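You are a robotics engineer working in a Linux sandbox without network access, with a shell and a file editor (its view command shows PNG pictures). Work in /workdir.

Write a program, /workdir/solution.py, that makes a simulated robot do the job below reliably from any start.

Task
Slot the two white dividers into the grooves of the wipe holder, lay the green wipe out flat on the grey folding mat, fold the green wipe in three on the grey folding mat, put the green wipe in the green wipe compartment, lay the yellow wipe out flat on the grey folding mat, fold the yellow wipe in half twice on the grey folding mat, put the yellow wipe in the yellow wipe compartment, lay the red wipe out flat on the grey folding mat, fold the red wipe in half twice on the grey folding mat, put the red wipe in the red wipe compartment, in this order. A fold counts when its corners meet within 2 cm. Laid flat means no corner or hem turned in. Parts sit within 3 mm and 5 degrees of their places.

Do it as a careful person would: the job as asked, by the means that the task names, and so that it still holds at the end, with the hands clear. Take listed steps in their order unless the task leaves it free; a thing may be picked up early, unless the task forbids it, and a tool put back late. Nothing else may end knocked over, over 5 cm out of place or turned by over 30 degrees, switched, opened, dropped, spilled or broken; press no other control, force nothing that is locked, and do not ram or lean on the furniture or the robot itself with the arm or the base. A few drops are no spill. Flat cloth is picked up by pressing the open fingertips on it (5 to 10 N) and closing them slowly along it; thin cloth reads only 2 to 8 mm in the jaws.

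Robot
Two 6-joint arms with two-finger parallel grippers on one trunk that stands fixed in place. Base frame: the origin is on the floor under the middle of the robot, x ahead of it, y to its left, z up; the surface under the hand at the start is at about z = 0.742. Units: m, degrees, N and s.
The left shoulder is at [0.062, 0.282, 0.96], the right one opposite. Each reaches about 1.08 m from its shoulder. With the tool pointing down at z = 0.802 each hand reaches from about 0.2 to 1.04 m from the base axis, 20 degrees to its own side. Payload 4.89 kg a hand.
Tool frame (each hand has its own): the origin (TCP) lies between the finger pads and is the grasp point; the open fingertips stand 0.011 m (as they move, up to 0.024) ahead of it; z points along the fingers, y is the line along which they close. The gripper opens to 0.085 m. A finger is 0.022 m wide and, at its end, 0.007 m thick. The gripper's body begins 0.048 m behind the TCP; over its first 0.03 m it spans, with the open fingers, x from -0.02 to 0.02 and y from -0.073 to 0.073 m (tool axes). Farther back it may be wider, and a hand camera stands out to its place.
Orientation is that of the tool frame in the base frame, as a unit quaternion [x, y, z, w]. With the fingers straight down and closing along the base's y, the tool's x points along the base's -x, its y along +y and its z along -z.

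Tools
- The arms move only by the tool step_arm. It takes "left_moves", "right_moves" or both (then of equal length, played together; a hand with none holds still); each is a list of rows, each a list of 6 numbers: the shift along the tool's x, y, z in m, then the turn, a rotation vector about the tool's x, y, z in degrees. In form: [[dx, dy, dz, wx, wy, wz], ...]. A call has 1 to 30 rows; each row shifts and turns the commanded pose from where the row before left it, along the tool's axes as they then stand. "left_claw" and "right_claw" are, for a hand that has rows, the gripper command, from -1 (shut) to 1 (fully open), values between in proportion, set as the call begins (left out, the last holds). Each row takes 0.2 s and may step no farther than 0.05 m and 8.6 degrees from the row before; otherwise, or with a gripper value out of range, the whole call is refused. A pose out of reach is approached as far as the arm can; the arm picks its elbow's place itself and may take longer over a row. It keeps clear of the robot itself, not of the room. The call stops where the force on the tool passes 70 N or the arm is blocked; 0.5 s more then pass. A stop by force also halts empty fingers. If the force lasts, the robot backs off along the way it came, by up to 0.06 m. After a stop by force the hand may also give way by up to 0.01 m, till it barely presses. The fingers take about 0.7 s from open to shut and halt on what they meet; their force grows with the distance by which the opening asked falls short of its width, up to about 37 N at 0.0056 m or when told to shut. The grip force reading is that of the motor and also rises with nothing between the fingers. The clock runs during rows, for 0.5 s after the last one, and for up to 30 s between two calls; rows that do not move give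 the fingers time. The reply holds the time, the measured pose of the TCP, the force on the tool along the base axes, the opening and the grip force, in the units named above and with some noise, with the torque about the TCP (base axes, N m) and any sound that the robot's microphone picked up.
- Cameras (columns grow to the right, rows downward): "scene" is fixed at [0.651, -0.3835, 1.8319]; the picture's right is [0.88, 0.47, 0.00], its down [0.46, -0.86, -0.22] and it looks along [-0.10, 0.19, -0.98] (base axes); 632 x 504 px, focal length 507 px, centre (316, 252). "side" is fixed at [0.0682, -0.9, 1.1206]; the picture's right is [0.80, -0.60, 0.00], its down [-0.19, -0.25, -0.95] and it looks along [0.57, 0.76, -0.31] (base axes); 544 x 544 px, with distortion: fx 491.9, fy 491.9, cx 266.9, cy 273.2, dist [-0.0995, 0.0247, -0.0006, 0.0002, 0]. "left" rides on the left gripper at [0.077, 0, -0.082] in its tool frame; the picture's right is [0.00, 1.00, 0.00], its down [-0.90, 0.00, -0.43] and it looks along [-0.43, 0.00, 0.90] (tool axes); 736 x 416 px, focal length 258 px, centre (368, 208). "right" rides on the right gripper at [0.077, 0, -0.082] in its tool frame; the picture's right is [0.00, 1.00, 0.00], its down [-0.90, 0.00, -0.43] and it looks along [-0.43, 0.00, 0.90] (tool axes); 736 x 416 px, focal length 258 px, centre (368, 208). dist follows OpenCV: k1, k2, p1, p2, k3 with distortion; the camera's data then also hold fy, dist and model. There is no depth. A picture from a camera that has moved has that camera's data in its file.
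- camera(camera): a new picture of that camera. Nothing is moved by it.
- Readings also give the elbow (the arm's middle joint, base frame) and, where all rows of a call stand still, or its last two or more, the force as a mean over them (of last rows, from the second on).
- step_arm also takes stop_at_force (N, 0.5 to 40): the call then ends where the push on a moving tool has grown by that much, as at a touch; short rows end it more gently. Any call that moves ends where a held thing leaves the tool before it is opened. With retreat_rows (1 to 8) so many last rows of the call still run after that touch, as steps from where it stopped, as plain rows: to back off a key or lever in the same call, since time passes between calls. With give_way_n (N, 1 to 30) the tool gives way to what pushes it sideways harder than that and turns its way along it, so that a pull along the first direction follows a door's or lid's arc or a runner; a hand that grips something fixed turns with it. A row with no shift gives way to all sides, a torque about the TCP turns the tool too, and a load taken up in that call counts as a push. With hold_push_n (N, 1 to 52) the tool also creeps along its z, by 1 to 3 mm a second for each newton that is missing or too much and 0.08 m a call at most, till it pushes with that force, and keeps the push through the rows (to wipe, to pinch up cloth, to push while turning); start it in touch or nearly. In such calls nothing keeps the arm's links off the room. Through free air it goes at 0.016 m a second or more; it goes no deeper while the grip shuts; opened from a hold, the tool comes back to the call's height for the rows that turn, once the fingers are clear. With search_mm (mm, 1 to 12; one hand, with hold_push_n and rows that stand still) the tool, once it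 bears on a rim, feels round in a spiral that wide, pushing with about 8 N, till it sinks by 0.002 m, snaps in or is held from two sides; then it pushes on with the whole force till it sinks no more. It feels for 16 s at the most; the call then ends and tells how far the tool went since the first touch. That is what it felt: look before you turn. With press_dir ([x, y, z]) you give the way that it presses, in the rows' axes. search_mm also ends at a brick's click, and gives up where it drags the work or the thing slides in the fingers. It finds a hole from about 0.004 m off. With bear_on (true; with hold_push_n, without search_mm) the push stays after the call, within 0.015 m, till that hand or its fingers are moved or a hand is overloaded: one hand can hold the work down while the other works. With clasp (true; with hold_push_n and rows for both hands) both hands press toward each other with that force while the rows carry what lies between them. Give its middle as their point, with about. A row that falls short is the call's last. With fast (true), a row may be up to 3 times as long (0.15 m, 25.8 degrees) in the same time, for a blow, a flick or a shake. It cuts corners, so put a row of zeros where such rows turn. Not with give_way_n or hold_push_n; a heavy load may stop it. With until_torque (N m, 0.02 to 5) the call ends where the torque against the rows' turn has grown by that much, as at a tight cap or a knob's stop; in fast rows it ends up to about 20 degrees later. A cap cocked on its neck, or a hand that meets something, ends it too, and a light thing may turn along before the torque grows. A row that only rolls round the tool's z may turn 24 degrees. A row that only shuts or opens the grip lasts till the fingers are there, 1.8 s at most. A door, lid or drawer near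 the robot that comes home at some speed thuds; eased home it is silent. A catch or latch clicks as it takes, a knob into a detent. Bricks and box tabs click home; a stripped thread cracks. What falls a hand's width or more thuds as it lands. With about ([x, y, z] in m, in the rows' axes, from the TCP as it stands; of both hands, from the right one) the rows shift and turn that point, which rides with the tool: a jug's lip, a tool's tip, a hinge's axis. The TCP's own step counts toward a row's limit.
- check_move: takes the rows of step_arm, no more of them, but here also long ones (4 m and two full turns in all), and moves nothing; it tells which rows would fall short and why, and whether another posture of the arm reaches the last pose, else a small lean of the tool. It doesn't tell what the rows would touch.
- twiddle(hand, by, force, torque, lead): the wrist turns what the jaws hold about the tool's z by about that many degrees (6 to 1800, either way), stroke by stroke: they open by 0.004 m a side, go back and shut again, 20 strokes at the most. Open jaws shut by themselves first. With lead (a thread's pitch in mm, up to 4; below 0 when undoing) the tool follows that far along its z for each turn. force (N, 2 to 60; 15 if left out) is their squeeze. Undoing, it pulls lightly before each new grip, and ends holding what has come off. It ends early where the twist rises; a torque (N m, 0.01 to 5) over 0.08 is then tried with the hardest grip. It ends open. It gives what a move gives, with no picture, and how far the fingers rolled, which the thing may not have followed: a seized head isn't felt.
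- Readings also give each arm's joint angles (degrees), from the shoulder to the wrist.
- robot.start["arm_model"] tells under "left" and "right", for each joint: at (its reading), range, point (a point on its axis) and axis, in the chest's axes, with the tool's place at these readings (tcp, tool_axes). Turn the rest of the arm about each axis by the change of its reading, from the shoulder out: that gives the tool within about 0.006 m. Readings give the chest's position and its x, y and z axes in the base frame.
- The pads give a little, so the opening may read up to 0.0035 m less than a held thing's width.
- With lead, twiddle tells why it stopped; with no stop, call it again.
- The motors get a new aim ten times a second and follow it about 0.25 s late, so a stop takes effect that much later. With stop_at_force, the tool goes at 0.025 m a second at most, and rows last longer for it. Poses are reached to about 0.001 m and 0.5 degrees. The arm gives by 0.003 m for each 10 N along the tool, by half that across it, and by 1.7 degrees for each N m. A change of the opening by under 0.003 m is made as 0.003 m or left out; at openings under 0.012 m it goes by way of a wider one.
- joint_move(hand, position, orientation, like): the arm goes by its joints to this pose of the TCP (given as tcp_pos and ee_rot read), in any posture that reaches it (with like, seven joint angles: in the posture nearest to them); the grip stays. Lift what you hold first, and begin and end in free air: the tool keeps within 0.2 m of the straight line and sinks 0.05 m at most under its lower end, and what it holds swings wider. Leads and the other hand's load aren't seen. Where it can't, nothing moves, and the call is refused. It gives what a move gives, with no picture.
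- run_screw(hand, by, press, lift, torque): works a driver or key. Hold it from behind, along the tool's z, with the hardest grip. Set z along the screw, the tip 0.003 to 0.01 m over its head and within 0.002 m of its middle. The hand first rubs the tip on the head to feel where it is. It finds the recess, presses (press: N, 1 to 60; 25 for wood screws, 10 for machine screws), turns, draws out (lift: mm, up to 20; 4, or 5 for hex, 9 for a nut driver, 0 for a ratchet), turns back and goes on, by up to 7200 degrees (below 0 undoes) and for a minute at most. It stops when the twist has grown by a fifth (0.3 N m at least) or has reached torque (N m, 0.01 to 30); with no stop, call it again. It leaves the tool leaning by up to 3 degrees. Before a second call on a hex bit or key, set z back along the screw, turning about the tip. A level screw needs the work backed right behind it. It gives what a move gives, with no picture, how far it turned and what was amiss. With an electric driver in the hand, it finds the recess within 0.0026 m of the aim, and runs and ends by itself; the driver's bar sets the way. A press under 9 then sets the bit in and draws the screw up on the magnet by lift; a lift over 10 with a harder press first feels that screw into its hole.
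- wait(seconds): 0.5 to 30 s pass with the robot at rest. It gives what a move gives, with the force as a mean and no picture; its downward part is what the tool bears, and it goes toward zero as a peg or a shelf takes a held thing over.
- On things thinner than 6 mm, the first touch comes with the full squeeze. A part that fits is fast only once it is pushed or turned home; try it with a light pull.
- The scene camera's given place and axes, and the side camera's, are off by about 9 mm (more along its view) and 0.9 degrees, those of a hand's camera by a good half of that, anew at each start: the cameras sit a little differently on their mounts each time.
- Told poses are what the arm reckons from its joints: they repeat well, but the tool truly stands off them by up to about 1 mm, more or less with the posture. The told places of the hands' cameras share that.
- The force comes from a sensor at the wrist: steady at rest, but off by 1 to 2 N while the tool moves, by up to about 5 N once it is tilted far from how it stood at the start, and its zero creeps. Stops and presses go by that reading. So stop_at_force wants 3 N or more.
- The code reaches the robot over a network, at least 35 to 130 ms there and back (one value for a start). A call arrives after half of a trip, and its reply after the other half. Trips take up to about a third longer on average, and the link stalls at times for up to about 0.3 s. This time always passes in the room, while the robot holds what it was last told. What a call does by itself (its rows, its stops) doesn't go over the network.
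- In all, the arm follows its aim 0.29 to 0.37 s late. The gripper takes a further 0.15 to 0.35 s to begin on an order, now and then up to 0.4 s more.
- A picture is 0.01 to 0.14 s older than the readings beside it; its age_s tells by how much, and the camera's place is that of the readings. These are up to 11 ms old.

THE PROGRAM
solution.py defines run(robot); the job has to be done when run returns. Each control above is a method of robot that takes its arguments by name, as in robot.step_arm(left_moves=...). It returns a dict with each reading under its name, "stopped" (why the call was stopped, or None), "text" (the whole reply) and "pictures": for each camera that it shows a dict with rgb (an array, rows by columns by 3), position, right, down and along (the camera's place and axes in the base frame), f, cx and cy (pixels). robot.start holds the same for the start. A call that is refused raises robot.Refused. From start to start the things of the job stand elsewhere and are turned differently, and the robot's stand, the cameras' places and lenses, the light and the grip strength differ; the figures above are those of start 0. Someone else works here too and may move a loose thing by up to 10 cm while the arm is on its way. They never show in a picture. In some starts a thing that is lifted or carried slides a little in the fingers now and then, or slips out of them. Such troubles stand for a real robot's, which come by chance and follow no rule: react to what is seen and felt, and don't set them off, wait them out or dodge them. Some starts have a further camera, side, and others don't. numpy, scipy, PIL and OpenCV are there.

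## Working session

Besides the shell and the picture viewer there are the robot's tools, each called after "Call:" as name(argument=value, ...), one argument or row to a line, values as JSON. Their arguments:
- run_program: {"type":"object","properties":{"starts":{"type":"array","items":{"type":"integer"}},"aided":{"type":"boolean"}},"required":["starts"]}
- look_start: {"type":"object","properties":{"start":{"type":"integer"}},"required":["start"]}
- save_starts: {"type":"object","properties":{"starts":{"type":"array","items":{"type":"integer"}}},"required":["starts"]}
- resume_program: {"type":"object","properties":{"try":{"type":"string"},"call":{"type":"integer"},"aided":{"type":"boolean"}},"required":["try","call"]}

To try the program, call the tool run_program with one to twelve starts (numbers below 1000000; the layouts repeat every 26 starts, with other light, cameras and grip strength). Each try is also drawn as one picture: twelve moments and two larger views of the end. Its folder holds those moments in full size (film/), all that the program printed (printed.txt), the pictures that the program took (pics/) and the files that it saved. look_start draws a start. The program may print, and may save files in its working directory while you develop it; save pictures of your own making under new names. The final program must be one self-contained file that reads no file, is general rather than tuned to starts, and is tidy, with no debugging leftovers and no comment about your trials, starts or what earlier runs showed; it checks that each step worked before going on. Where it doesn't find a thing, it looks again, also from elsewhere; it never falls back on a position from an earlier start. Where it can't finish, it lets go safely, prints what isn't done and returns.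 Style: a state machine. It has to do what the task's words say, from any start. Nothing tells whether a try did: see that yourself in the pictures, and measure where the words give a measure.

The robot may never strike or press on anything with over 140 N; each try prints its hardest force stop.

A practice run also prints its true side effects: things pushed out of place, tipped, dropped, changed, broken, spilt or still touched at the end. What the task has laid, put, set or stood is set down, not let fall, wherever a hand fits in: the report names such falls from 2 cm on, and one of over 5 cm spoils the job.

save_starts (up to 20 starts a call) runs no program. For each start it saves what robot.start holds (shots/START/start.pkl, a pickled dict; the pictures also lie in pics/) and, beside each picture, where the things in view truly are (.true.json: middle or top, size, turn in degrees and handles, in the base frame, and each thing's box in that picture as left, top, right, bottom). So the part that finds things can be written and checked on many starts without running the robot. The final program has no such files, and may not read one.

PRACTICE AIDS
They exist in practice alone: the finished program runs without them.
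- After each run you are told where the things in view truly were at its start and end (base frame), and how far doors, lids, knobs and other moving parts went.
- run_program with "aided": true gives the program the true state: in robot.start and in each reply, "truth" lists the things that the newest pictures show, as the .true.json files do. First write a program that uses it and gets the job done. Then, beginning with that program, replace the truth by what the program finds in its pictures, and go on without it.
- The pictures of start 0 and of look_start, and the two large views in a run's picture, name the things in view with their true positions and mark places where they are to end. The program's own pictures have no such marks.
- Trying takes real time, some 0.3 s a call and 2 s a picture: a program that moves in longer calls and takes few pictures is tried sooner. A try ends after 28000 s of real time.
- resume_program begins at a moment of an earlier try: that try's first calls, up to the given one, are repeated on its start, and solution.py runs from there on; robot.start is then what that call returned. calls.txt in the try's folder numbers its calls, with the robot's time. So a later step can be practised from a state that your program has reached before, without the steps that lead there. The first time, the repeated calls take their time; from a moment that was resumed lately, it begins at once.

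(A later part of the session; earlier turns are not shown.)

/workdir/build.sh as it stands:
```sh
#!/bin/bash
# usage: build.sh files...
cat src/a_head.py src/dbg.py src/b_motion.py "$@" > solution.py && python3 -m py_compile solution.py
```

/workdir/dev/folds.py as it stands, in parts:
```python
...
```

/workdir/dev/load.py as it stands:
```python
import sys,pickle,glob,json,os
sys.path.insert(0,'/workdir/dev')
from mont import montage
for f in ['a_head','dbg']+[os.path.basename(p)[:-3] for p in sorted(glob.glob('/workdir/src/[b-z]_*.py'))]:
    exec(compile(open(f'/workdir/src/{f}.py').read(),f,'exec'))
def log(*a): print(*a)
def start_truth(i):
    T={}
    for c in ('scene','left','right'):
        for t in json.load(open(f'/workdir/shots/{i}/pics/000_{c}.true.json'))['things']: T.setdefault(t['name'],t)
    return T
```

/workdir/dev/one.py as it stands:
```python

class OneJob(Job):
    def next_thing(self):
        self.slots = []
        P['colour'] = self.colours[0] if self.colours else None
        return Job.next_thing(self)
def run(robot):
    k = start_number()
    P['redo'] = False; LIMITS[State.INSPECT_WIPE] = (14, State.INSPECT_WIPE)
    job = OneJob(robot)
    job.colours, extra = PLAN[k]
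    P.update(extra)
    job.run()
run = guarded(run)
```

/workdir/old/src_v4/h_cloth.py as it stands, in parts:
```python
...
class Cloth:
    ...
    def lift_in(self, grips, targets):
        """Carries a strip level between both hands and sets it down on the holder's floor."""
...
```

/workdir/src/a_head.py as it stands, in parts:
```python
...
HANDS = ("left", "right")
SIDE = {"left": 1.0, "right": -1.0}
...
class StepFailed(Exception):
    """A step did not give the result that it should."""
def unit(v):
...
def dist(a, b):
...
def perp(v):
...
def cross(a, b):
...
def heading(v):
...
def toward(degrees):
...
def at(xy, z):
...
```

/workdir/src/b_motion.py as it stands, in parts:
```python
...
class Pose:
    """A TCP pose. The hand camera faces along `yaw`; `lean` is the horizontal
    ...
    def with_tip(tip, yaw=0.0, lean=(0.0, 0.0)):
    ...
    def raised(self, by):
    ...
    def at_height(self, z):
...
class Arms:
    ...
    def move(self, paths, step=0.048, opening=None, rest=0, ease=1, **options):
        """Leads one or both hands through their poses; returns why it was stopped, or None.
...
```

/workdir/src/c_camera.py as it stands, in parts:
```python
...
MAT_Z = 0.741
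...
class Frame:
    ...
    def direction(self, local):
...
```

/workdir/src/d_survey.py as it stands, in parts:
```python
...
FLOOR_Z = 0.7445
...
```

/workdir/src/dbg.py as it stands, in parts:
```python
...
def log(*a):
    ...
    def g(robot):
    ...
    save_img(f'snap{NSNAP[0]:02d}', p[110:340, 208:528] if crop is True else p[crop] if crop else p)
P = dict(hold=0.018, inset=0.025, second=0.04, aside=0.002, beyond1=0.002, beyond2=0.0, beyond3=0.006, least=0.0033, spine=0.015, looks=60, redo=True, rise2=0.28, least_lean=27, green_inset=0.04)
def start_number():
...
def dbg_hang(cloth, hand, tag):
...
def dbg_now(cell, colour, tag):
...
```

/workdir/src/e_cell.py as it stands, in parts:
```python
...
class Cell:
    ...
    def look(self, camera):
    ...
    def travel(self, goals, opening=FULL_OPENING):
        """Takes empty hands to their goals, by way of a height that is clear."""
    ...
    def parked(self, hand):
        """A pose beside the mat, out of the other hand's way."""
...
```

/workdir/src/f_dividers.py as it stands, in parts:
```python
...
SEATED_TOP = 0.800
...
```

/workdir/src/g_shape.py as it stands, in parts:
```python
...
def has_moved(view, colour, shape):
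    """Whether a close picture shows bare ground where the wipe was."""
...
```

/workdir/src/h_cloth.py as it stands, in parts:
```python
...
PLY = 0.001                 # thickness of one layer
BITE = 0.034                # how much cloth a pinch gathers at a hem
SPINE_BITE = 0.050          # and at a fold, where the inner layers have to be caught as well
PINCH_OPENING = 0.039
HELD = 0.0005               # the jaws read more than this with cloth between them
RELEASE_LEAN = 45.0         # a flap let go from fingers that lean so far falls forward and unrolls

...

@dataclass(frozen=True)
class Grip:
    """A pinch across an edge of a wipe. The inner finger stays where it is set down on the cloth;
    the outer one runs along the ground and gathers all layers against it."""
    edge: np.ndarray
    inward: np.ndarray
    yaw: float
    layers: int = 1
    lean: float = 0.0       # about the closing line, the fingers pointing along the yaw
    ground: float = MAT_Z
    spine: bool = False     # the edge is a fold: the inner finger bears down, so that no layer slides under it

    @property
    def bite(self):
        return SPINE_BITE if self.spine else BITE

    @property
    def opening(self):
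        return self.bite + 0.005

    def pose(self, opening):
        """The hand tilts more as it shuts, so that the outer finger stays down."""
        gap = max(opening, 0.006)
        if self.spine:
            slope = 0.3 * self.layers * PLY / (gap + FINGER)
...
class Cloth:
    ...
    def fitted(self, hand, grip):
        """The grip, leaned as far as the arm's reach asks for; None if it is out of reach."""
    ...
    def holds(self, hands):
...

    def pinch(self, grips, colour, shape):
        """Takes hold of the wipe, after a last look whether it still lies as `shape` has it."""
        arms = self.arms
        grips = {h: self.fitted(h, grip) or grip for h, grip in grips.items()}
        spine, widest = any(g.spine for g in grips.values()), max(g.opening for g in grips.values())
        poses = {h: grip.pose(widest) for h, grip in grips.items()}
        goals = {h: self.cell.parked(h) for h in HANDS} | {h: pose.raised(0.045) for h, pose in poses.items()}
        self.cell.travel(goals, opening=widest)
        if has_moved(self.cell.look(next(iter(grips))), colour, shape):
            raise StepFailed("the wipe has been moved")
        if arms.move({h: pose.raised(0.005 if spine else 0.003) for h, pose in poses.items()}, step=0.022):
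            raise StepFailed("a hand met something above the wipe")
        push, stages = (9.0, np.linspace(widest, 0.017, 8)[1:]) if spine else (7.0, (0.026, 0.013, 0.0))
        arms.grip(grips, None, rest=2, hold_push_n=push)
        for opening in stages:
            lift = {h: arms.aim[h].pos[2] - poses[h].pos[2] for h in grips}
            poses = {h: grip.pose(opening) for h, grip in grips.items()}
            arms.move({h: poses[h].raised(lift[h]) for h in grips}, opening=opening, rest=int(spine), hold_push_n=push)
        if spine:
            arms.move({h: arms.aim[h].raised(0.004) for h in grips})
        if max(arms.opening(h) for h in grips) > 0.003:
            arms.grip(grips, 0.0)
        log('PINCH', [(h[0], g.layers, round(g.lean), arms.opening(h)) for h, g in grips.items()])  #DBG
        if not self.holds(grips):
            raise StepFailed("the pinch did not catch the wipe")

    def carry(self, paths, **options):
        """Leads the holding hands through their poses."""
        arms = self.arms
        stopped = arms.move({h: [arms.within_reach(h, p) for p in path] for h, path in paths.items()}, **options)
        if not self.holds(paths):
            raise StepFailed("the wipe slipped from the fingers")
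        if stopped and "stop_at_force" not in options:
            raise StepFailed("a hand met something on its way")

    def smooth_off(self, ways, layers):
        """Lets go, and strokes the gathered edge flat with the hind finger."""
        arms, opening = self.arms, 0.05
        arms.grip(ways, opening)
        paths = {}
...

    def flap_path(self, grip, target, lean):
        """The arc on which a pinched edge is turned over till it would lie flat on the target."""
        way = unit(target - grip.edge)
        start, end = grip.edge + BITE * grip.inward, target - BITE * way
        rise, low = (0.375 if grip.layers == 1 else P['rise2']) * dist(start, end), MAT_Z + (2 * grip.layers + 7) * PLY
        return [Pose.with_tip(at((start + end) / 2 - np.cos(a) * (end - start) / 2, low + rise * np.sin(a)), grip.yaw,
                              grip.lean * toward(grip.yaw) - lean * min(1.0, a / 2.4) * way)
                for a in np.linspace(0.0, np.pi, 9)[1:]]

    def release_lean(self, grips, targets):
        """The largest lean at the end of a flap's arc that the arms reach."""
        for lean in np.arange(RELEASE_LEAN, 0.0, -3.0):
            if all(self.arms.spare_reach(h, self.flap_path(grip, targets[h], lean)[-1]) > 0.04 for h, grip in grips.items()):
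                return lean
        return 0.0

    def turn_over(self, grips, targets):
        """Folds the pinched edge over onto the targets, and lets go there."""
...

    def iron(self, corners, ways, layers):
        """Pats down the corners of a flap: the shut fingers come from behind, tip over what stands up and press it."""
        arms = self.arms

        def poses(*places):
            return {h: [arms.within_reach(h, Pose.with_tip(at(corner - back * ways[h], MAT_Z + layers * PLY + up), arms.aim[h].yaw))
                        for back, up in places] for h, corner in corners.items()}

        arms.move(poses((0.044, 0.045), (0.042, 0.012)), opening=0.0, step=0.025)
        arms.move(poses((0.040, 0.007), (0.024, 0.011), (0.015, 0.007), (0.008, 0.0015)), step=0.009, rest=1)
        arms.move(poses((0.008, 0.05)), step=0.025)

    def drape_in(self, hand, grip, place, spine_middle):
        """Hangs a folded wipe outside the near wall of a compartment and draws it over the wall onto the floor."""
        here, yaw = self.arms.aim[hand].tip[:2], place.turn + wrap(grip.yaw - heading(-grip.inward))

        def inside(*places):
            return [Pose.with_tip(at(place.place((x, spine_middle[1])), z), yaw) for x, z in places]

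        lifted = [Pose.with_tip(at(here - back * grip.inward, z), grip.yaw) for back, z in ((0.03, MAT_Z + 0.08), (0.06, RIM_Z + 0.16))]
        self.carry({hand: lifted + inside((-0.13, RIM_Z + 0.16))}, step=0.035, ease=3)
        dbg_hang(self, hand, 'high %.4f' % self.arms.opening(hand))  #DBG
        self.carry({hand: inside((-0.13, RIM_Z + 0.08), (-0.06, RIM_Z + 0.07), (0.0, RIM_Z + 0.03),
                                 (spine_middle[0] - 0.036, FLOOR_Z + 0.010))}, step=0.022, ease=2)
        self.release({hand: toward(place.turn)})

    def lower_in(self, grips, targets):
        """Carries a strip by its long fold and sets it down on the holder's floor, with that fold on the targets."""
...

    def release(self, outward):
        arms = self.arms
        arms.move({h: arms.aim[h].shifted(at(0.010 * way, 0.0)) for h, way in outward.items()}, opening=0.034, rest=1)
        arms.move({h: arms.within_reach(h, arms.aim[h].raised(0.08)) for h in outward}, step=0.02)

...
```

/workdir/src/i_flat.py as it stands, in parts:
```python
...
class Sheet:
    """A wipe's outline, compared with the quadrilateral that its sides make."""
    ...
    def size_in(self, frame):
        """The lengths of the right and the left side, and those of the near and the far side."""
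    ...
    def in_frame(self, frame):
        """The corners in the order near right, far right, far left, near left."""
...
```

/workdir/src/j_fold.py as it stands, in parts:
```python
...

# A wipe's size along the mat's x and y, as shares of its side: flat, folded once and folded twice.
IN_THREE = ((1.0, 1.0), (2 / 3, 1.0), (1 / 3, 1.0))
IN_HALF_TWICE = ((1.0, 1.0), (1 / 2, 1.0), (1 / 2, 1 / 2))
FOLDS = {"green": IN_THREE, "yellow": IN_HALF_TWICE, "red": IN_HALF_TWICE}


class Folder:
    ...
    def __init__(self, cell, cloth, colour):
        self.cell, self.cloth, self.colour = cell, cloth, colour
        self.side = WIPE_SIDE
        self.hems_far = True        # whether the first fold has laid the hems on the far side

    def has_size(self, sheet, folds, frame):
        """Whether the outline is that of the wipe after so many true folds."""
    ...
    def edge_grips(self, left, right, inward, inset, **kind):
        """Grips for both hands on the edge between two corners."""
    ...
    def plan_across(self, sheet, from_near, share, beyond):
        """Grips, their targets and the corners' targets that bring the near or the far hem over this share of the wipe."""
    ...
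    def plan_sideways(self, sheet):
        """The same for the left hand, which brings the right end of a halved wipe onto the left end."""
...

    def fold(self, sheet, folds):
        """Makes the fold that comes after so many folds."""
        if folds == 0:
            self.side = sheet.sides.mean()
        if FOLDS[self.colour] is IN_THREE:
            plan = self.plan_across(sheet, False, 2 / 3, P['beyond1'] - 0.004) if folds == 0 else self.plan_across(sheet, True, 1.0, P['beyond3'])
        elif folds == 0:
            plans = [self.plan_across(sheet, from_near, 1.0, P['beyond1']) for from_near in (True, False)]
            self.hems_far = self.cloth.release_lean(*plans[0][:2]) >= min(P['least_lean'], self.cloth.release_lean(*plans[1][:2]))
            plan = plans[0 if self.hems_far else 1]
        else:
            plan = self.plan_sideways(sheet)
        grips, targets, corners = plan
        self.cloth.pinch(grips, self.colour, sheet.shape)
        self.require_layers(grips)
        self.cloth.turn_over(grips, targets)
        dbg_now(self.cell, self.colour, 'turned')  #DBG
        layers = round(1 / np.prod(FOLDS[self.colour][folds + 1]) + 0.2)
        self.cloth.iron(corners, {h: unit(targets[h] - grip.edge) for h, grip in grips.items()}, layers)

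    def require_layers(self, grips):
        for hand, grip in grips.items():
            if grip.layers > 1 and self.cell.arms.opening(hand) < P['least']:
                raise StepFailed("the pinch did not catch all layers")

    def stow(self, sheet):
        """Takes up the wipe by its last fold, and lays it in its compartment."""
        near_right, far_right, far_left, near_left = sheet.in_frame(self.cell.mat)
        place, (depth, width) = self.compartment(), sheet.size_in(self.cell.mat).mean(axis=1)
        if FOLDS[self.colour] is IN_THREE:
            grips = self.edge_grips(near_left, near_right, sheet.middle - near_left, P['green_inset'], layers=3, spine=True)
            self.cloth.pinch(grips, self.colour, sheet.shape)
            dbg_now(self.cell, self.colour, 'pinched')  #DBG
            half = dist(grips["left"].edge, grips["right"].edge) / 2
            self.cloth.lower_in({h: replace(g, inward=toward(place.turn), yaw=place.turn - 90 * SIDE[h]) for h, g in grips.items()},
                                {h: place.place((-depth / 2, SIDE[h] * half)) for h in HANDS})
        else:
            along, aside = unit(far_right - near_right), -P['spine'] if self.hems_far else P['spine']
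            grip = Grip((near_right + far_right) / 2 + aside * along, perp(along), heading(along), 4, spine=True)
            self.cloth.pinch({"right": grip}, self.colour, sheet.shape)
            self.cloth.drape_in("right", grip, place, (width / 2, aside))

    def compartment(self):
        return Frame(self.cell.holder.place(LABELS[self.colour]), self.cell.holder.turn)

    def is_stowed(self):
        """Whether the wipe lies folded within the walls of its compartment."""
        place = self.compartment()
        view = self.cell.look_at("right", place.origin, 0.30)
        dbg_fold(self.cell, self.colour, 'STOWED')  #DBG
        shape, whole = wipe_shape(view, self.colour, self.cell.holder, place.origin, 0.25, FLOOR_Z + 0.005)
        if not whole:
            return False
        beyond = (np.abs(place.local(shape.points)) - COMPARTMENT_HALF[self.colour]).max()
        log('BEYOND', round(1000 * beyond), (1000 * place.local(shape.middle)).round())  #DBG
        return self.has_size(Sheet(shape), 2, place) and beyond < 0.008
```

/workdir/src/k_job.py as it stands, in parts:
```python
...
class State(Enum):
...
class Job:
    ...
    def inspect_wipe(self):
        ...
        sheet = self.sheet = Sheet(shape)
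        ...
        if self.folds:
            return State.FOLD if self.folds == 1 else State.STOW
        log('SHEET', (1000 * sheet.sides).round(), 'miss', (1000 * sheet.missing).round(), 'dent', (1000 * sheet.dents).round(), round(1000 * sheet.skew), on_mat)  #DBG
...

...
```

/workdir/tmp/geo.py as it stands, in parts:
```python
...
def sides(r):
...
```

```bash
cd /workdir; mkdir -p old/src_v5; cp src/*.py old/src_v5/; python3 - <<'E'
import re
p='src/h_cloth.py'; s=open(p).read()
s=s.replace('''SPINE_BITE = 0.050          # and at a fold, where the inner layers have to be caught as well
''','')
s=s.replace('''RELEASE_LEAN = 45.0 ''','''JAMMED = 0.0055             # and more than this where the gathered cloth stands crosswise between them
RELEASE_LEAN = 45.0 ''')
s=s.replace('''    spine: bool = False     # the edge is a fold: the inner finger bears down, so that no layer slides under it

    @property
    def bite(self):
        return SPINE_BITE if self.spine else BITE

''','''    bite: float = BITE
    spine: bool = False     # the edge is a fold: the inner finger bears down, so that no layer slides under it

''')
s=s.replace('''@dataclass(frozen=True)
class Grip:''','''def arc(start, end, low, rise, count):
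    """Points on the half ellipse from `start` to `end`; `rise` is its height as a share of its span."""
    return [at((start + end) / 2 - np.cos(a) * (end - start) / 2, low + rise * dist(start, end) * np.sin(a))
            for a in np.linspace(0.0, np.pi, count + 1)[1:]]


@dataclass(frozen=True)
class Grip:''')
a=s.index('    def pinch(self'); b=s.index('    def carry(self')
s=s[:a]+'''    def pinch(self, grips, colour, shape):
        """Takes hold of the wipe, after a last look whether it still lies as `shape` has it."""
        arms = self.arms
        grips = {h: self.fitted(h, grip) or grip for h, grip in grips.items()}
        spine, thick = any(g.spine for g in grips.values()), any(g.layers > 2 for g in grips.values())
        widest = max(g.opening for g in grips.values())
        poses = {h: grip.pose(widest) for h, grip in grips.items()}
        goals = {h: self.cell.parked(h) for h in HANDS} | {h: pose.raised(0.045) for h, pose in poses.items()}
        self.cell.travel(goals, opening=widest)
        if has_moved(self.cell.look(next(iter(grips))), colour, shape):
            raise StepFailed("the wipe has been moved")
        if arms.move({h: pose.raised(0.005 if thick else 0.003) for h, pose in poses.items()}, step=0.022):
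            raise StepFailed("a hand met something above the wipe")
        push = 9.0 if spine else 7.0
        arms.grip(grips, None, rest=2, hold_push_n=push)
        for opening in np.linspace(widest, 0.017, 8 if spine else 4)[1:] if thick else (0.026, 0.013, 0.0):
            lift = {h: arms.aim[h].pos[2] - poses[h].pos[2] for h in grips}
            poses = {h: grip.pose(opening) for h, grip in grips.items()}
            arms.move({h: poses[h].raised(lift[h]) for h in grips}, opening=opening, rest=int(thick), hold_push_n=push)
        if thick:
            arms.move({h: arms.aim[h].raised(0.004 if spine else P['unload']) for h in grips})
        if max(arms.opening(h) for h in grips) > 0.003:
            arms.grip(grips, 0.0)
        log('PINCH', [(h[0], g.layers, round(g.lean), arms.opening(h)) for h, g in grips.items()])  #DBG
        self.settle(grips, 3 if thick else 1)
        if not self.holds(grips):
            raise StepFailed("the pinch did not catch the wipe")

    def settle(self, hands, tries):
        """Eases the jaws and shuts them again, till the gathered cloth lies flat between them."""
        arms = self.arms
        for _ in range(tries):
            jammed = [h for h in hands if arms.opening(h) > JAMMED]
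            if jammed:
                arms.grip(jammed, max(arms.opening(h) for h in jammed) + 0.006)
                arms.grip(jammed, 0.0)
                log('PINCH chew', [arms.opening(h) for h in hands])  #DBG

'''+s[b:]
a=s.index('    def flap_path(self'); b=s.index('    def release_lean(self')
s=s[:a]+'''    def flap_path(self, grip, target, lean):
        """The arc on which a pinched edge is turned over till it would lie flat on the target."""
        way = unit(target - grip.edge)
        tips = arc(grip.edge + BITE * grip.inward, target - BITE * way, MAT_Z + (2 * grip.layers + 7) * PLY,
                   0.375 if grip.layers == 1 else P['rise2'], 8)
        return [Pose.with_tip(tip, grip.yaw, grip.lean * toward(grip.yaw) - lean * min(1.0, k / 6) * way)
                for k, tip in enumerate(tips, 1)]

'''+s[b:]
s=s.replace('''    def iron(self, corners''','''    def zigzag(self, grips, turns, targets):
        """Folds in three: the pinched hem goes out to the turning points and from there back onto the targets."""
        out, back, ways, low = {}, {}, {}, MAT_Z + 0.010
        for h, grip in grips.items():
            way = ways[h] = unit(targets[h] - turns[h])
            start, turn, end = grip.edge - BITE * way, turns[h] + BITE * way, targets[h] - BITE * way
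            out[h], back[h] = ([Pose.with_tip(tip, grip.yaw, grip.lean * toward(grip.yaw)) for tip in tips]
                               for tips in (arc(start, turn, low, 0.375, 8), arc(turn, end, low, 0.375, 6)))
        self.carry(out, step=0.028)
        self.carry(back, step=0.02)
        self.release(ways)

    def iron(self, corners''')
s=s.replace('''    def release(self, outward):''','''    def lift_in(self, grips):
        """Carries a strip level between both hands and sets it down where the grips are."""
        there = {h: grip.pose(0.0) for h, grip in grips.items()}
        high = SEATED_TOP + 0.08
        self.carry({h: [self.arms.aim[h].at_height(high), there[h].at_height(high)] for h in grips}, step=0.03, ease=3)
        dbg_hang(self, 'right', 'high %.4f %.4f' % (self.arms.opening('left'), self.arms.opening('right')))  #DBG
        self.carry({h: [there[h]] for h in grips}, step=0.02, ease=2)
        dbg_hang(self, 'right', 'laid')  #DBG
        self.release({h: -grip.inward for h, grip in grips.items()})

    def release(self, outward):''')
s=s.replace('''                                 (spine_middle[0] - 0.036, FLOOR_Z + 0.010))}''','''                                 (spine_middle[0] - grip.bite + 0.014, FLOOR_Z + 0.010))}''')
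open(p,'w').write(s)

p='src/j_fold.py'; s=open(p).read()
s=s.replace('''# A wipe's size along the mat's x and y, as shares of its side: flat, folded once and folded twice.
IN_THREE = ((1.0, 1.0), (2 / 3, 1.0), (1 / 3, 1.0))''','''# A wipe's size along the mat's x and y, as shares of its side: flat, and after each fold.
IN_THREE = ((1.0, 1.0), (1 / 3, 1.0))''')
s=s.replace('''FOLDS = {"green": IN_THREE, "yellow": IN_HALF_TWICE, "red": IN_HALF_TWICE}
''','''FOLDS = {"green": IN_THREE, "yellow": IN_HALF_TWICE, "red": IN_HALF_TWICE}
UNGATHERED = 0.0896         # of a folded square, from its lowest hem to the finger that pinches its last fold
''')
s=s.replace('''        self.hems_far = True        # whether the first fold has laid the hems on the far side
''','''        self.hems_far = True        # whether the first fold has laid the hems on the far side
        self.lowest_hem = None      # two points of the hem that the last fold has covered
''')
a=s.index('    def fold(self'); b=s.index('    def compartment(self')
s=s[:a]+'''    def fold(self, sheet, folds):
        """Makes the fold that comes after so many folds."""
        if folds == 0:
            self.side = sheet.sides.mean()
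        if FOLDS[self.colour] is IN_THREE:
            self.fold_in_three(sheet)
        elif folds == 0:
            plans = [self.plan_across(sheet, from_near, 1.0, P['beyond1']) for from_near in (True, False)]
            self.hems_far = self.cloth.release_lean(*plans[0][:2]) >= min(P['least_lean'], self.cloth.release_lean(*plans[1][:2]))
            self.fold_in_half(sheet, *plans[0 if self.hems_far else 1])
        else:
            self.lowest_hem = sheet.in_frame(self.cell.mat)[2:]
            self.fold_in_half(sheet, *self.plan_sideways(sheet))

    def fold_in_three(self, sheet):
        grips, turns, _ = self.plan_across(sheet, True, 4 / 3, -0.004)
        _, targets, corners = self.plan_across(sheet, True, 2 / 3, 0.0)
        self.cloth.pinch(grips, self.colour, sheet.shape)
        self.cloth.zigzag(grips, turns, targets)
        dbg_now(self.cell, self.colour, 'turned')  #DBG
        self.cloth.iron(corners, {h: unit(targets[h] - turns[h]) for h in grips}, 3)

    def fold_in_half(self, sheet, grips, targets, corners):
        layers = max(grip.layers for grip in grips.values())
        self.cloth.pinch(grips, self.colour, sheet.shape)
        if layers > 1 and min(self.cell.arms.opening(h) for h in grips) < P['least']:
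            raise StepFailed("the pinch did not catch all layers")
        self.cloth.turn_over(grips, targets)
        dbg_now(self.cell, self.colour, 'turned')  #DBG
        self.cloth.iron(corners, {h: unit(targets[h] - grip.edge) for h, grip in grips.items()}, 2 * layers)

    def stow(self, sheet):
        if FOLDS[self.colour] is IN_THREE:
            self.stow_strip(sheet)
        else:
            self.stow_square(sheet)

    def stow_strip(self, sheet):
        """Both hands take the strip by its ends and set it down in its compartment."""
        near_right, far_right, far_left, near_left = sheet.in_frame(self.cell.mat)
        place = self.compartment()
        if P['long']:
            depth = sheet.size_in(self.cell.mat)[0].mean()
            grips = self.edge_grips(near_left, near_right, sheet.middle - near_left, P['green_inset'], layers=3, spine=True, bite=0.05)
            self.cloth.pinch(grips, self.colour, sheet.shape)
            dbg_now(self.cell, self.colour, 'pinched')  #DBG
            half = dist(grips["left"].edge, grips["right"].edge) / 2
            self.cloth.lower_in({h: replace(g, inward=toward(place.turn), yaw=place.turn - 90 * SIDE[h]) for h, g in grips.items()},
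                                {h: place.place((-depth / 2, SIDE[h] * half)) for h in HANDS})
            return
        ends = {"left": (near_left + far_left) / 2, "right": (near_right + far_right) / 2}
        leftward, half = unit(ends["left"] - ends["right"]), dist(*ends.values()) / 2
        self.cloth.pinch({h: Grip(ends[h], -SIDE[h] * leftward, heading(leftward) - 90, 3, bite=P['gbite']) for h in HANDS}, self.colour, sheet.shape)
        dbg_now(self.cell, self.colour, 'pinched')  #DBG
        self.cloth.lift_in({h: Grip(place.place((0.0, SIDE[h] * half)), place.direction((0.0, -SIDE[h])), place.turn, 3,
                                    ground=FLOOR_Z + 0.002, bite=P['gbite']) for h in HANDS})

    def stow_square(self, sheet):
        """The right hand takes the square by its last fold and draws it into its compartment."""
        near_right, far_right, far_left, near_left = sheet.in_frame(self.cell.mat)
        along, aside = unit(far_right - near_right), -P['spine'] if self.hems_far else P['spine']
        edge = (near_right + far_right) / 2 + aside * along
        width, to_lowest_hem = (abs(cross(unit(a - b), edge - b)) for a, b in ((far_left, near_left), self.lowest_hem))
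        bite = (to_lowest_hem if abs(to_lowest_hem - width) < 0.012 else width) - UNGATHERED
        log('PINCH bite %.1f width %.1f' % (1000 * bite, 1000 * width))  #DBG
        grip = Grip(edge, perp(along), heading(along), 4, bite=bite, spine=True)
        self.cloth.pinch({"right": grip}, self.colour, sheet.shape)
        dbg_now(self.cell, self.colour, 'pinched')  #DBG
        self.cloth.drape_in("right", grip, self.compartment(), (width / 2, aside))

'''+s[b:]
s=s.replace("return self.has_size(Sheet(shape), 2, place)","return self.has_size(Sheet(shape), -1, place)")
open(p,'w').write(s)

p='src/k_job.py'; s=open(p).read()
s=s.replace("            return State.FOLD if self.folds == 1 else State.STOW","            return State.FOLD if self.folds < len(FOLDS[self.colours[0]]) - 1 else State.STOW")
open(p,'w').write(s)
p='src/dbg.py'; s=open(p).read()
s=s.replace("least=0.0033, spine=0.015","least=0.0035, spine=0.010, unload=0.0025, long=False, gbite=0.036")
open(p,'w').write(s)
E
cat > dev/plan.py <<'E'
PLAN = {14: (['green'], {}), 18: (['green'], {}), 20: (['green'], {}), 21: (['green'], {'long': True}), 23: (['yellow'], {}), 24: (['red'], {})}
E
./build.sh src/[c-k]_*.py dev/plan.py dev/one.py; python3 -c "import solution"
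```

```text
(no output)
```

Call:
run_program(
  starts=[14,18,20,21,23,24],
  aided=true,
)

```text
start 14: the program ran to its end; ended at 189 s after 111 calls; force stops 1, the hardest at 73 N; side effects: none; picture: runs/066_start14/film.png
truly, at the start (base frame, m): white divider middle [0.901, -0.465, 0.78], turned -90.0 degrees; white divider middle [0.945, -0.465, 0.78], turned -90.0 degrees; green wipe middle [0.985, -0.047, 0.755], its own corners [[1.002, -0.011, 0.741], [0.937, 0.05, 0.761], [0.932, -0.134, 0.741], [1.046, -0.155, 0.744]], 32% lying open; grey folding mat top [0.688, -0.105, 0.741], turned -90.0 degrees; green wipe compartment top [0.794, -0.473, 0.744], turned -90.0 degrees; yellow wipe middle [0.605, 0.198, 0.759], its own corners [[0.567, 0.158, 0.741], [0.629, 0.104, 0.762], [0.689, 0.259, 0.741], [0.578, 0.287, 0.743]], 27% lying open; yellow wipe compartment top [0.632, -0.387, 0.744], turned -90.0 degrees; red wipe middle [0.891, 0.246, 0.757], its own corners [[0.861, 0.263, 0.741], [0.792, 0.205, 0.75], [0.973, 0.23, 0.742], [0.987, 0.302, 0.741]], 34% lying open; red wipe compartment top [0.632, -0.559, 0.744], turned -90.0 degrees
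truly, at the end (base frame, m): white divider middle [0.901, -0.465, 0.78], turned -90.0 degrees; white divider middle [0.945, -0.465, 0.78], turned -90.0 degrees; green wipe middle [0.795, -0.468, 0.749], its own corners [[0.829, -0.611, 0.745], [0.769, -0.601, 0.767], [0.754, -0.337, 0.767], [0.839, -0.339, 0.745]], 35% lying open; grey folding mat top [0.688, -0.105, 0.741], turned -90.0 degrees; green wipe compartment top [0.794, -0.473, 0.744], turned -90.0 degrees; yellow wipe middle [0.605, 0.198, 0.759], its own corners [[0.567, 0.158, 0.741], [0.629, 0.104, 0.762], [0.689, 0.259, 0.741], [0.578, 0.287, 0.743]], 27% lying open; yellow wipe compartment top [0.632, -0.387, 0.744], turned -90.0 degrees; red wipe middle [0.891, 0.246, 0.757], its own corners [[0.861, 0.263, 0.741], [0.792, 0.205, 0.75], [0.973, 0.23, 0.742], [0.987, 0.302, 0.741]], 34% lying open; red wipe compartment top [0.632, -0.559, 0.744], turned -90.0 degrees
spread: the pinch did not catch the wipe
Done.

start 18: the program ran to its end; ended at 225 s after 126 calls; force stops 1, the hardest at 70 N; side effects: none; picture: runs/066_start18/film.png
truly, at the start (base frame, m): white divider middle [0.751, -0.465, 0.78], turned -90.0 degrees; white divider middle [0.795, -0.465, 0.78], turned -90.0 degrees; green wipe middle [0.809, 0.014, 0.756], its own corners [[0.836, 0.064, 0.742], [0.767, 0.113, 0.759], [0.816, -0.067, 0.741], [0.795, -0.077, 0.743]], 27% lying open; grey folding mat top [0.538, -0.105, 0.741], turned -90.0 degrees; green wipe compartment top [0.644, -0.473, 0.744], turned -90.0 degrees; yellow wipe middle [0.487, 0.198, 0.756], its own corners [[0.472, 0.166, 0.741], [0.526, 0.095, 0.749], [0.508, 0.287, 0.741], [0.406, 0.308, 0.742]], 35% lying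 open; yellow wipe compartment top [0.482, -0.387, 0.744], turned -90.0 degrees; red wipe middle [0.72, 0.24, 0.755], its own corners [[0.682, 0.263, 0.741], [0.62, 0.193, 0.756], [0.81, 0.2, 0.741], [0.819, 0.316, 0.742]], 33% lying open; red wipe compartment top [0.482, -0.559, 0.744], turned -90.0 degrees
truly, at the end (base frame, m): white divider middle [0.751, -0.465, 0.78], turned -90.0 degrees; white divider middle [0.795, -0.465, 0.78], turned -90.0 degrees; green wipe middle [0.627, -0.479, 0.749], its own corners [[0.653, -0.339, 0.745], [0.641, -0.617, 0.751], [0.627, -0.611, 0.757], [0.605, -0.359, 0.754]], 39% lying open; grey folding mat top [0.538, -0.105, 0.741], turned -90.0 degrees; green wipe compartment top [0.644, -0.473, 0.744], turned -90.0 degrees; yellow wipe middle [0.487, 0.198, 0.756], its own corners [[0.472, 0.166, 0.741], [0.526, 0.095, 0.749], [0.508, 0.287, 0.741], [0.406, 0.308, 0.742]], 35% lying open; yellow wipe compartment top [0.482, -0.387, 0.744], turned -90.0 degrees; red wipe middle [0.72, 0.24, 0.755], its own corners [[0.682, 0.263, 0.741], [0.62, 0.193, 0.756], [0.81, 0.2, 0.741], [0.819, 0.316, 0.742]], 33% lying open; red wipe compartment top [0.482, -0.559, 0.744], turned -90.0 degrees
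Done.

start 20: the program ran to its end; ended at 169 s after 101 calls; force stops 0; side effects: none; picture: runs/066_start20/film.png
truly, at the start (base frame, m): white divider middle [0.851, -0.415, 0.78], turned -90.0 degrees; white divider middle [0.895, -0.415, 0.78], turned -90.0 degrees; green wipe middle [0.915, -0.017, 0.754], its own corners [[0.944, 0.027, 0.741], [0.885, 0.09, 0.754], [0.862, -0.102, 0.741], [0.984, -0.143, 0.746]], 39% lying open; grey folding mat top [0.638, -0.055, 0.741], turned -90.0 degrees; green wipe compartment top [0.744, -0.423, 0.744], turned -90.0 degrees; yellow wipe middle [0.544, 0.304, 0.754], its own corners [[0.526, 0.243, 0.741], [0.607, 0.211, 0.768], [0.585, 0.398, 0.741], [0.439, 0.376, 0.738]], 38% lying open; yellow wipe compartment top [0.582, -0.337, 0.744], turned -90.0 degrees; red wipe middle [0.85, 0.342, 0.756], its own corners [[0.798, 0.355, 0.741], [0.774, 0.264, 0.761], [0.947, 0.309, 0.741], [0.916, 0.466, 0.744]], 38% lying open; red wipe compartment top [0.582, -0.509, 0.744], turned -90.0 degrees
truly, at the end (base frame, m): white divider middle [0.851, -0.415, 0.78], turned -90.0 degrees; white divider middle [0.895, -0.415, 0.78], turned -90.0 degrees; green wipe middle [0.739, -0.433, 0.748], its own corners [[0.693, -0.571, 0.745], [0.73, -0.534, 0.745], [0.79, -0.294, 0.746], [0.696, -0.312, 0.75]], 35% lying open; grey folding mat top [0.638, -0.055, 0.741], turned -90.0 degrees; green wipe compartment top [0.744, -0.423, 0.744], turned -90.0 degrees; yellow wipe middle [0.544, 0.304, 0.754], its own corners [[0.526, 0.243, 0.741], [0.607, 0.211, 0.768], [0.585, 0.398, 0.741], [0.439, 0.376, 0.738]], 38% lying open; yellow wipe compartment top [0.582, -0.337, 0.744], turned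 -90.0 degrees; red wipe middle [0.85, 0.342, 0.756], its own corners [[0.798, 0.355, 0.741], [0.774, 0.264, 0.761], [0.947, 0.309, 0.741], [0.916, 0.466, 0.744]], 38% lying open; red wipe compartment top [0.582, -0.509, 0.744], turned -90.0 degrees
draw out: the wipe slipped from the fingers
Done.

start 21: the program ran to its end; ended at 183 s after 104 calls; force stops 0; side effects: none; picture: runs/066_start21/film.png
truly, at the start (base frame, m): white divider middle [0.851, -0.365, 0.78], turned -90.0 degrees; white divider middle [0.895, -0.365, 0.78], turned -90.0 degrees; green wipe middle [0.923, 0.057, 0.754], its own corners [[0.944, 0.098, 0.741], [0.878, 0.157, 0.761], [0.896, -0.043, 0.741], [0.954, -0.046, 0.741]], 30% lying open; grey folding mat top [0.638, -0.005, 0.741], turned -90.0 degrees; green wipe compartment top [0.744, -0.373, 0.744], turned -90.0 degrees; yellow wipe middle [0.555, 0.335, 0.756], its own corners [[0.538, 0.313, 0.741], [0.575, 0.232, 0.75], [0.593, 0.413, 0.741], [0.548, 0.436, 0.741]], 32% lying open; yellow wipe compartment top [0.582, -0.287, 0.744], turned -90.0 degrees; red wipe middle [0.871, 0.384, 0.755], its own corners [[0.839, 0.396, 0.741], [0.788, 0.325, 0.756], [0.967, 0.337, 0.741], [0.955, 0.495, 0.745]], 37% lying open; red wipe compartment top [0.582, -0.459, 0.744], turned -90.0 degrees
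truly, at the end (base frame, m): white divider middle [0.851, -0.365, 0.78], turned -90.0 degrees; white divider middle [0.895, -0.365, 0.78], turned -90.0 degrees; green wipe middle [0.737, -0.37, 0.752], its own corners [[0.709, -0.237, 0.753], [0.783, -0.248, 0.756], [0.787, -0.501, 0.757], [0.701, -0.499, 0.745]], 30% lying open; grey folding mat top [0.638, -0.005, 0.741], turned -90.0 degrees; green wipe compartment top [0.744, -0.373, 0.744], turned -90.0 degrees; yellow wipe middle [0.555, 0.335, 0.756], its own corners [[0.538, 0.313, 0.741], [0.575, 0.232, 0.75], [0.593, 0.413, 0.741], [0.548, 0.436, 0.741]], 32% lying open; yellow wipe compartment top [0.582, -0.287, 0.744], turned -90.0 degrees; red wipe middle [0.871, 0.384, 0.755], its own corners [[0.839, 0.396, 0.741], [0.788, 0.325, 0.756], [0.967, 0.337, 0.741], [0.955, 0.495, 0.745]], 37% lying open; red wipe compartment top [0.582, -0.459, 0.744], turned -90.0 degrees
Done.

start 23: the program ran to its end; ended at 330 s after 196 calls; force stops 0; side effects: none; picture: runs/066_start23/film.png
truly, at the start (base frame, m): white divider middle [0.751, -0.465, 0.78], turned -90.0 degrees; white divider middle [0.795, -0.465, 0.78], turned -90.0 degrees; green wipe middle [0.848, 0.019, 0.757], its own corners [[0.874, 0.054, 0.741], [0.816, 0.109, 0.757], [0.859, -0.016, 0.741], [0.899, -0.078, 0.743]], 25% lying open; grey folding mat top [0.538, -0.105, 0.741], turned -90.0 degrees; green wipe compartment top [0.644, -0.473, 0.744], turned -90.0 degrees; yellow wipe middle [0.479, 0.278, 0.757], its own corners [[0.471, 0.247, 0.741], [0.559, 0.216, 0.751], [0.514, 0.382, 0.741], [0.384, 0.355, 0.741]], 33% lying open; yellow wipe compartment top [0.482, -0.387, 0.744], turned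 -90.0 degrees; red wipe middle [0.72, 0.24, 0.755], its own corners [[0.682, 0.263, 0.741], [0.62, 0.193, 0.756], [0.81, 0.2, 0.741], [0.819, 0.316, 0.742]], 33% lying open; red wipe compartment top [0.482, -0.559, 0.744], turned -90.0 degrees
truly, at the end (base frame, m): white divider middle [0.751, -0.465, 0.78], turned -90.0 degrees; white divider middle [0.795, -0.465, 0.78], turned -90.0 degrees; green wipe middle [0.848, 0.019, 0.757], its own corners [[0.874, 0.054, 0.741], [0.816, 0.109, 0.757], [0.859, -0.016, 0.741], [0.899, -0.078, 0.743]], 25% lying open; grey folding mat top [0.538, -0.105, 0.741], turned -90.0 degrees; green wipe compartment top [0.644, -0.473, 0.744], turned -90.0 degrees; yellow wipe middle [0.481, -0.394, 0.752], its own corners [[0.409, -0.328, 0.748], [0.421, -0.349, 0.751], [0.429, -0.332, 0.753], [0.418, -0.351, 0.747]], 25% lying open; yellow wipe compartment top [0.482, -0.387, 0.744], turned -90.0 degrees; red wipe middle [0.72, 0.24, 0.755], its own corners [[0.682, 0.263, 0.741], [0.62, 0.193, 0.756], [0.81, 0.2, 0.741], [0.819, 0.316, 0.742]], 33% lying open; red wipe compartment top [0.482, -0.559, 0.744], turned -90.0 degrees
spread: the pinch did not catch the wipe
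spread: the pinch did not catch the wipe
Done.

start 24: the program ran to its end; ended at 426 s after 229 calls; force stops 0; side effects: none; picture: runs/066_start24/film.png
truly, at the start (base frame, m): white divider middle [0.801, -0.465, 0.78], turned -90.0 degrees; white divider middle [0.845, -0.465, 0.78], turned -90.0 degrees; green wipe middle [0.909, 0.005, 0.755], its own corners [[0.916, 0.046, 0.741], [0.874, 0.11, 0.754], [0.9, -0.082, 0.745], [0.988, -0.037, 0.743]], 29% lying open; grey folding mat top [0.588, -0.105, 0.741], turned -90.0 degrees; green wipe compartment top [0.694, -0.473, 0.744], turned -90.0 degrees; yellow wipe middle [0.526, 0.265, 0.755], its own corners [[0.499, 0.227, 0.741], [0.56, 0.16, 0.755], [0.589, 0.354, 0.741], [0.443, 0.379, 0.743]], 38% lying open; yellow wipe compartment top [0.532, -0.387, 0.744], turned -90.0 degrees; red wipe middle [0.77, 0.24, 0.755], its own corners [[0.732, 0.263, 0.741], [0.67, 0.193, 0.756], [0.86, 0.2, 0.741], [0.869, 0.316, 0.742]], 33% lying open; red wipe compartment top [0.532, -0.559, 0.744], turned -90.0 degrees
truly, at the end (base frame, m): white divider middle [0.801, -0.465, 0.78], turned -90.0 degrees; white divider middle [0.845, -0.465, 0.78], turned -90.0 degrees; green wipe middle [0.909, 0.005, 0.755], its own corners [[0.916, 0.046, 0.741], [0.874, 0.11, 0.754], [0.9, -0.082, 0.745], [0.988, -0.037, 0.743]], 29% lying open; grey folding mat top [0.588, -0.105, 0.741], turned -90.0 degrees; green wipe compartment top [0.694, -0.473, 0.744], turned -90.0 degrees; yellow wipe middle [0.526, 0.265, 0.755], its own corners [[0.499, 0.227, 0.741], [0.56, 0.16, 0.755], [0.589, 0.354, 0.741], [0.443, 0.379, 0.743]], 38% lying open; yellow wipe compartment top [0.532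, -0.387, 0.744], turned -90.0 degrees; red wipe middle [0.656, -0.093, 0.745], its own corners [[0.716, 0.04, 0.757], [0.717, 0.043, 0.75], [0.726, -0.229, 0.752], [0.718, -0.224, 0.757]], 49% lying open; red wipe compartment top [0.532, -0.559, 0.744], turned -90.0 degrees
fold: the pinch did not catch all layers
spread: the wipe slipped from the fingers
Not done: the red wipe
```

```bash
cd /workdir; python3 dev/trace.py 066 14 18 20 21 23 24; python3 dev/folds.py 066 gyr 14 18 20 21 23 24; N=2 python3 dev/pick.py 066 'look1 g|STOWED g' 0.2 4 1 14 18 20 21
```

```text
14  |g: DS!SSFW# END [] 189
18  |g: DSSSF#W END [] 225
20  |g: D!DSFW END [] 169
21  |g: DSSFW END [] 182
23  |y: DS!SSS!DSkSkFFW END [] 330
24  |r: DSkSSFF!SDS!SSSF END ['the red wipe'] 426
== 14
 FAILED the pinch did not catch the wipe
look0 g 0.97 132,-122,12 -132,-92,2 -99,184,2 158,150,5
 PINCH [(l,1,0,0.0035),(r,1,0,0.0024)] turned g 0.36 137,-123,3 74,-113,6 85,157,10 159,150,3
 look1 g 0.36 136,-123,7 73,-113,6 76,158,7 161,150,4 SIZE 1 [[14,-3],[4,16]] miss [9 3 11 -0] dent [1 3 2 2]
 PINCH [(l,3,0,0.0043),(r,3,0,0.0035)] pinched g 0.33 133,-110,4 80,-92,37 90,151,35 157,145,2
 HANG high 0.0043 0.0027 42,-6,-6 -16,-6,28 -45,239,-15 31,235,-103
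 HANG laid 35,-19,4 -16,-6,28 -46,240,12 39,243,-8
 STOWED g 0.35 140,-506,4 80,-496,26 65,-232,26 150,-234,4
 BEYOND -12 [1 3] SIZE -1 [[7,-3],[-9,-1]] miss [7 3 15 -4] dent [2 5 4 2]
== 18
look0 g 0.97 136,140,2 140,-123,6 -131,-138,3 -138,138,1
 PINCH [(l,1,0,0.0032),(r,1,0,0.0027)] turned g 0.35 136,142,3 140,-123,6 76,-127,6 53,130,12
 look1 g 0.36 136,142,3 140,-123,6 75,-124,5 43,129,6 SIZE 1 [[8,6],[5,6]] miss [5 7 3 10] dent [3 1 2 6]
 PINCH [(l,3,0,0.0108),(r,3,0,0.0048)] PINCH chew [0.01,0.0048] PINCH chew [0.0104,0.0048] PINCH chew [0.01,0.0048] pinched g 0.32 133,139,8 136,-107,15 73,-110,6 48,126,7
 HANG high 0.0096 0.0044 11,236,-110 5,-30,-99 -22,-9,1 -34,226,-11
 HANG laid 5,240,-5 -8,-29,5 -23,-9,1 -42,224,3
 STOWED g 0.39 114,-234,4 102,-512,10 88,-506,16 66,-254,13 max2d 15 3d 16
 BEYOND 7 [-15 -7] SIZE -1 [[17,12],[4,-11]] miss [4 0 4 3] dent [4 1 2 2]
== 20
 FAILED the wipe slipped from the fingers
look0 g 1 -160,-113,1 118,-124,2 133,144,7 -140,163,6
 PINCH [(l,1,0,0.0069),(r,1,0,0.0036)] PINCH chew [0.0033,0.0036] turned g 0.35 28,-117,9 118,-124,2 134,145,4 51,141,19
 look1 g 0.35 13,-113,1 118,-124,2 134,144,5 36,140,5 SIZE 1 [[-8,4],[4,10]] miss [0 7 7 2] dent [2 3 1 2]
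 PINCH [(l,3,0,0.0079),(r,3,0,0.0063)] PINCH chew [0.0092,0.0073] PINCH chew [0.0106,0.0063] PINCH chew [0.0069,0.0063] pinched g 0.31 25,-122,12 111,-119,1 128,138,1 39,133,14
 HANG high 0.0063 0.0050 -23,-25,-9 -14,8,-109 43,228,-3 -44,230,0
 HANG laid -37,-29,-4 -13,17,-6 39,235,-6 -46,226,3
 STOWED g 0.35 56,-515,4 93,-478,4 153,-238,5 59,-256,9
 BEYOND -10 [-2 -7] SIZE -1 [[-3,9],[1,-12]] miss [8 5 8 3] dent [2 7 1 2]
== 21
look0 g 0.99 -137,150,1 135,146,12 126,-128,13 -142,-125,2
 PINCH [(l,1,0,0.0032),(r,1,0,0.0024)] turned g 0.34 61,145,11 138,146,9 130,-128,7 63,-125,6
 look1 g 0.34 59,146,5 136,146,12 128,-128,11 52,-123,5 SIZE 1 [[5,4],[-2,12]] miss [2 4 6 1] dent [1 2 1 1]
 PINCH [(l,3,7,0.006),(r,3,7,0.0043)] PINCH chew [0.0041,0.0043] pinched g 0.24 80,140,5 136,146,12 131,-128,11 78,-118,19
 HANG high 0.0036 0.0041 -4,229,-12 30,224,-58 18,-35,-62 5,-28,14
 HANG laid -6,231,-3 53,221,5 58,-30,3 5,-28,15
 STOWED g 0.3 71,-233,12 145,-244,15 149,-497,16 63,-495,4
 BEYOND -17 [-2 -2] SIZE -1 [[-7,-24],[-3,-8]] miss [1 5 3 3] dent [2 2 2 2]
== 23
 FAILED the pinch did not catch the wipe
 FAILED the pinch did not catch the wipe
look0 y 1 -142,151,6 -139,-121,8 130,-125,13 130,145,14
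 PINCH [(l,1,0,0.0025),(r,1,0,0.0029)] lean 42 turned y 0.51 124,149,18 114,-120,17 129,-126,13 131,145,14 max2d 16 3d 17
 look1 y 0.51 131,150,12 126,-121,15 130,-126,12 132,146,12 max2d 6 3d 7 SIZE 1 [[2,2],[4,5]] miss [4 -0 3 4] dent [1 2 1 1]
 PINCH [(l,2,0,0.0047)] lean 45 turned y 0.26 132,152,10 113,156,9 131,147,27 133,147,10 max2d 22 3d 27
 look2 y 0.27 132,154,7 109,159,4 133,158,15 134,147,8 max2d 28 3d 28 SIZE 2 [[10,4],[4,2]] miss [5 5 5 -1] dent [0 0 1 1]
 PINCH bite 46.2 width 142.9 PINCH [(r,4,0,0.0044)] pinched y 0.21 132,152,10 110,158,5 132,153,15 133,146,10 max2d 26 3d 26
 HANG high 0.0036 17,68,-125 3,52,-108 -12,80,-88 45,52,-120
 STOWED y 0.25 -128,-223,7 -116,-244,10 -108,-227,12 -119,-246,6 max2d 25 3d 25
 BEYOND -5 [-2 -10] SIZE -1 [[2,6],[-4,-5]] miss [8 3 8 2] dent [1 2 2 1]
== 24
look0 r 0.97 -145,-127,1 -145,150,1 127,146,11 128,-123,12
 PINCH [(l,1,0,0.0028),(r,1,0,0.0028)] lean 30 turned r 0.5 119,-124,17 118,150,17 131,145,11 129,-124,10 max2d 14 3d 15
 look1 r 0.51 126,-125,15 129,150,13 132,145,10 130,-124,8 max2d 6 3d 8 SIZE 1 [[6,3],[8,2]] miss [5 1 1 6] dent [0 1 1 2]
 PINCH [(l,2,0,0.0028)] FAILED the pinch did not catch all layers
 look2 r 0.49 124,-113,16 130,150,12 132,145,10 128,-107,1 max2d 7 3d 17 SIZE 2 [[8,4],[149,114]] miss [6 13 1 0] dent [4 4 2 1]
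 SIZE 1 [[8,4],[10,-24]] miss [6 13 1 0] dent [4 4 2 1]
 FAILED the wipe slipped from the fingers
look0 r 0.98 -141,150,1 127,148,12 133,-124,11 -139,-124,1
 PINCH [(l,1,1,0.0028),(r,1,1,0.0024)] lean 30 turned r 0.49 110,146,15 126,149,12 137,-122,13 116,-119,15 max2d 21 3d 21
```

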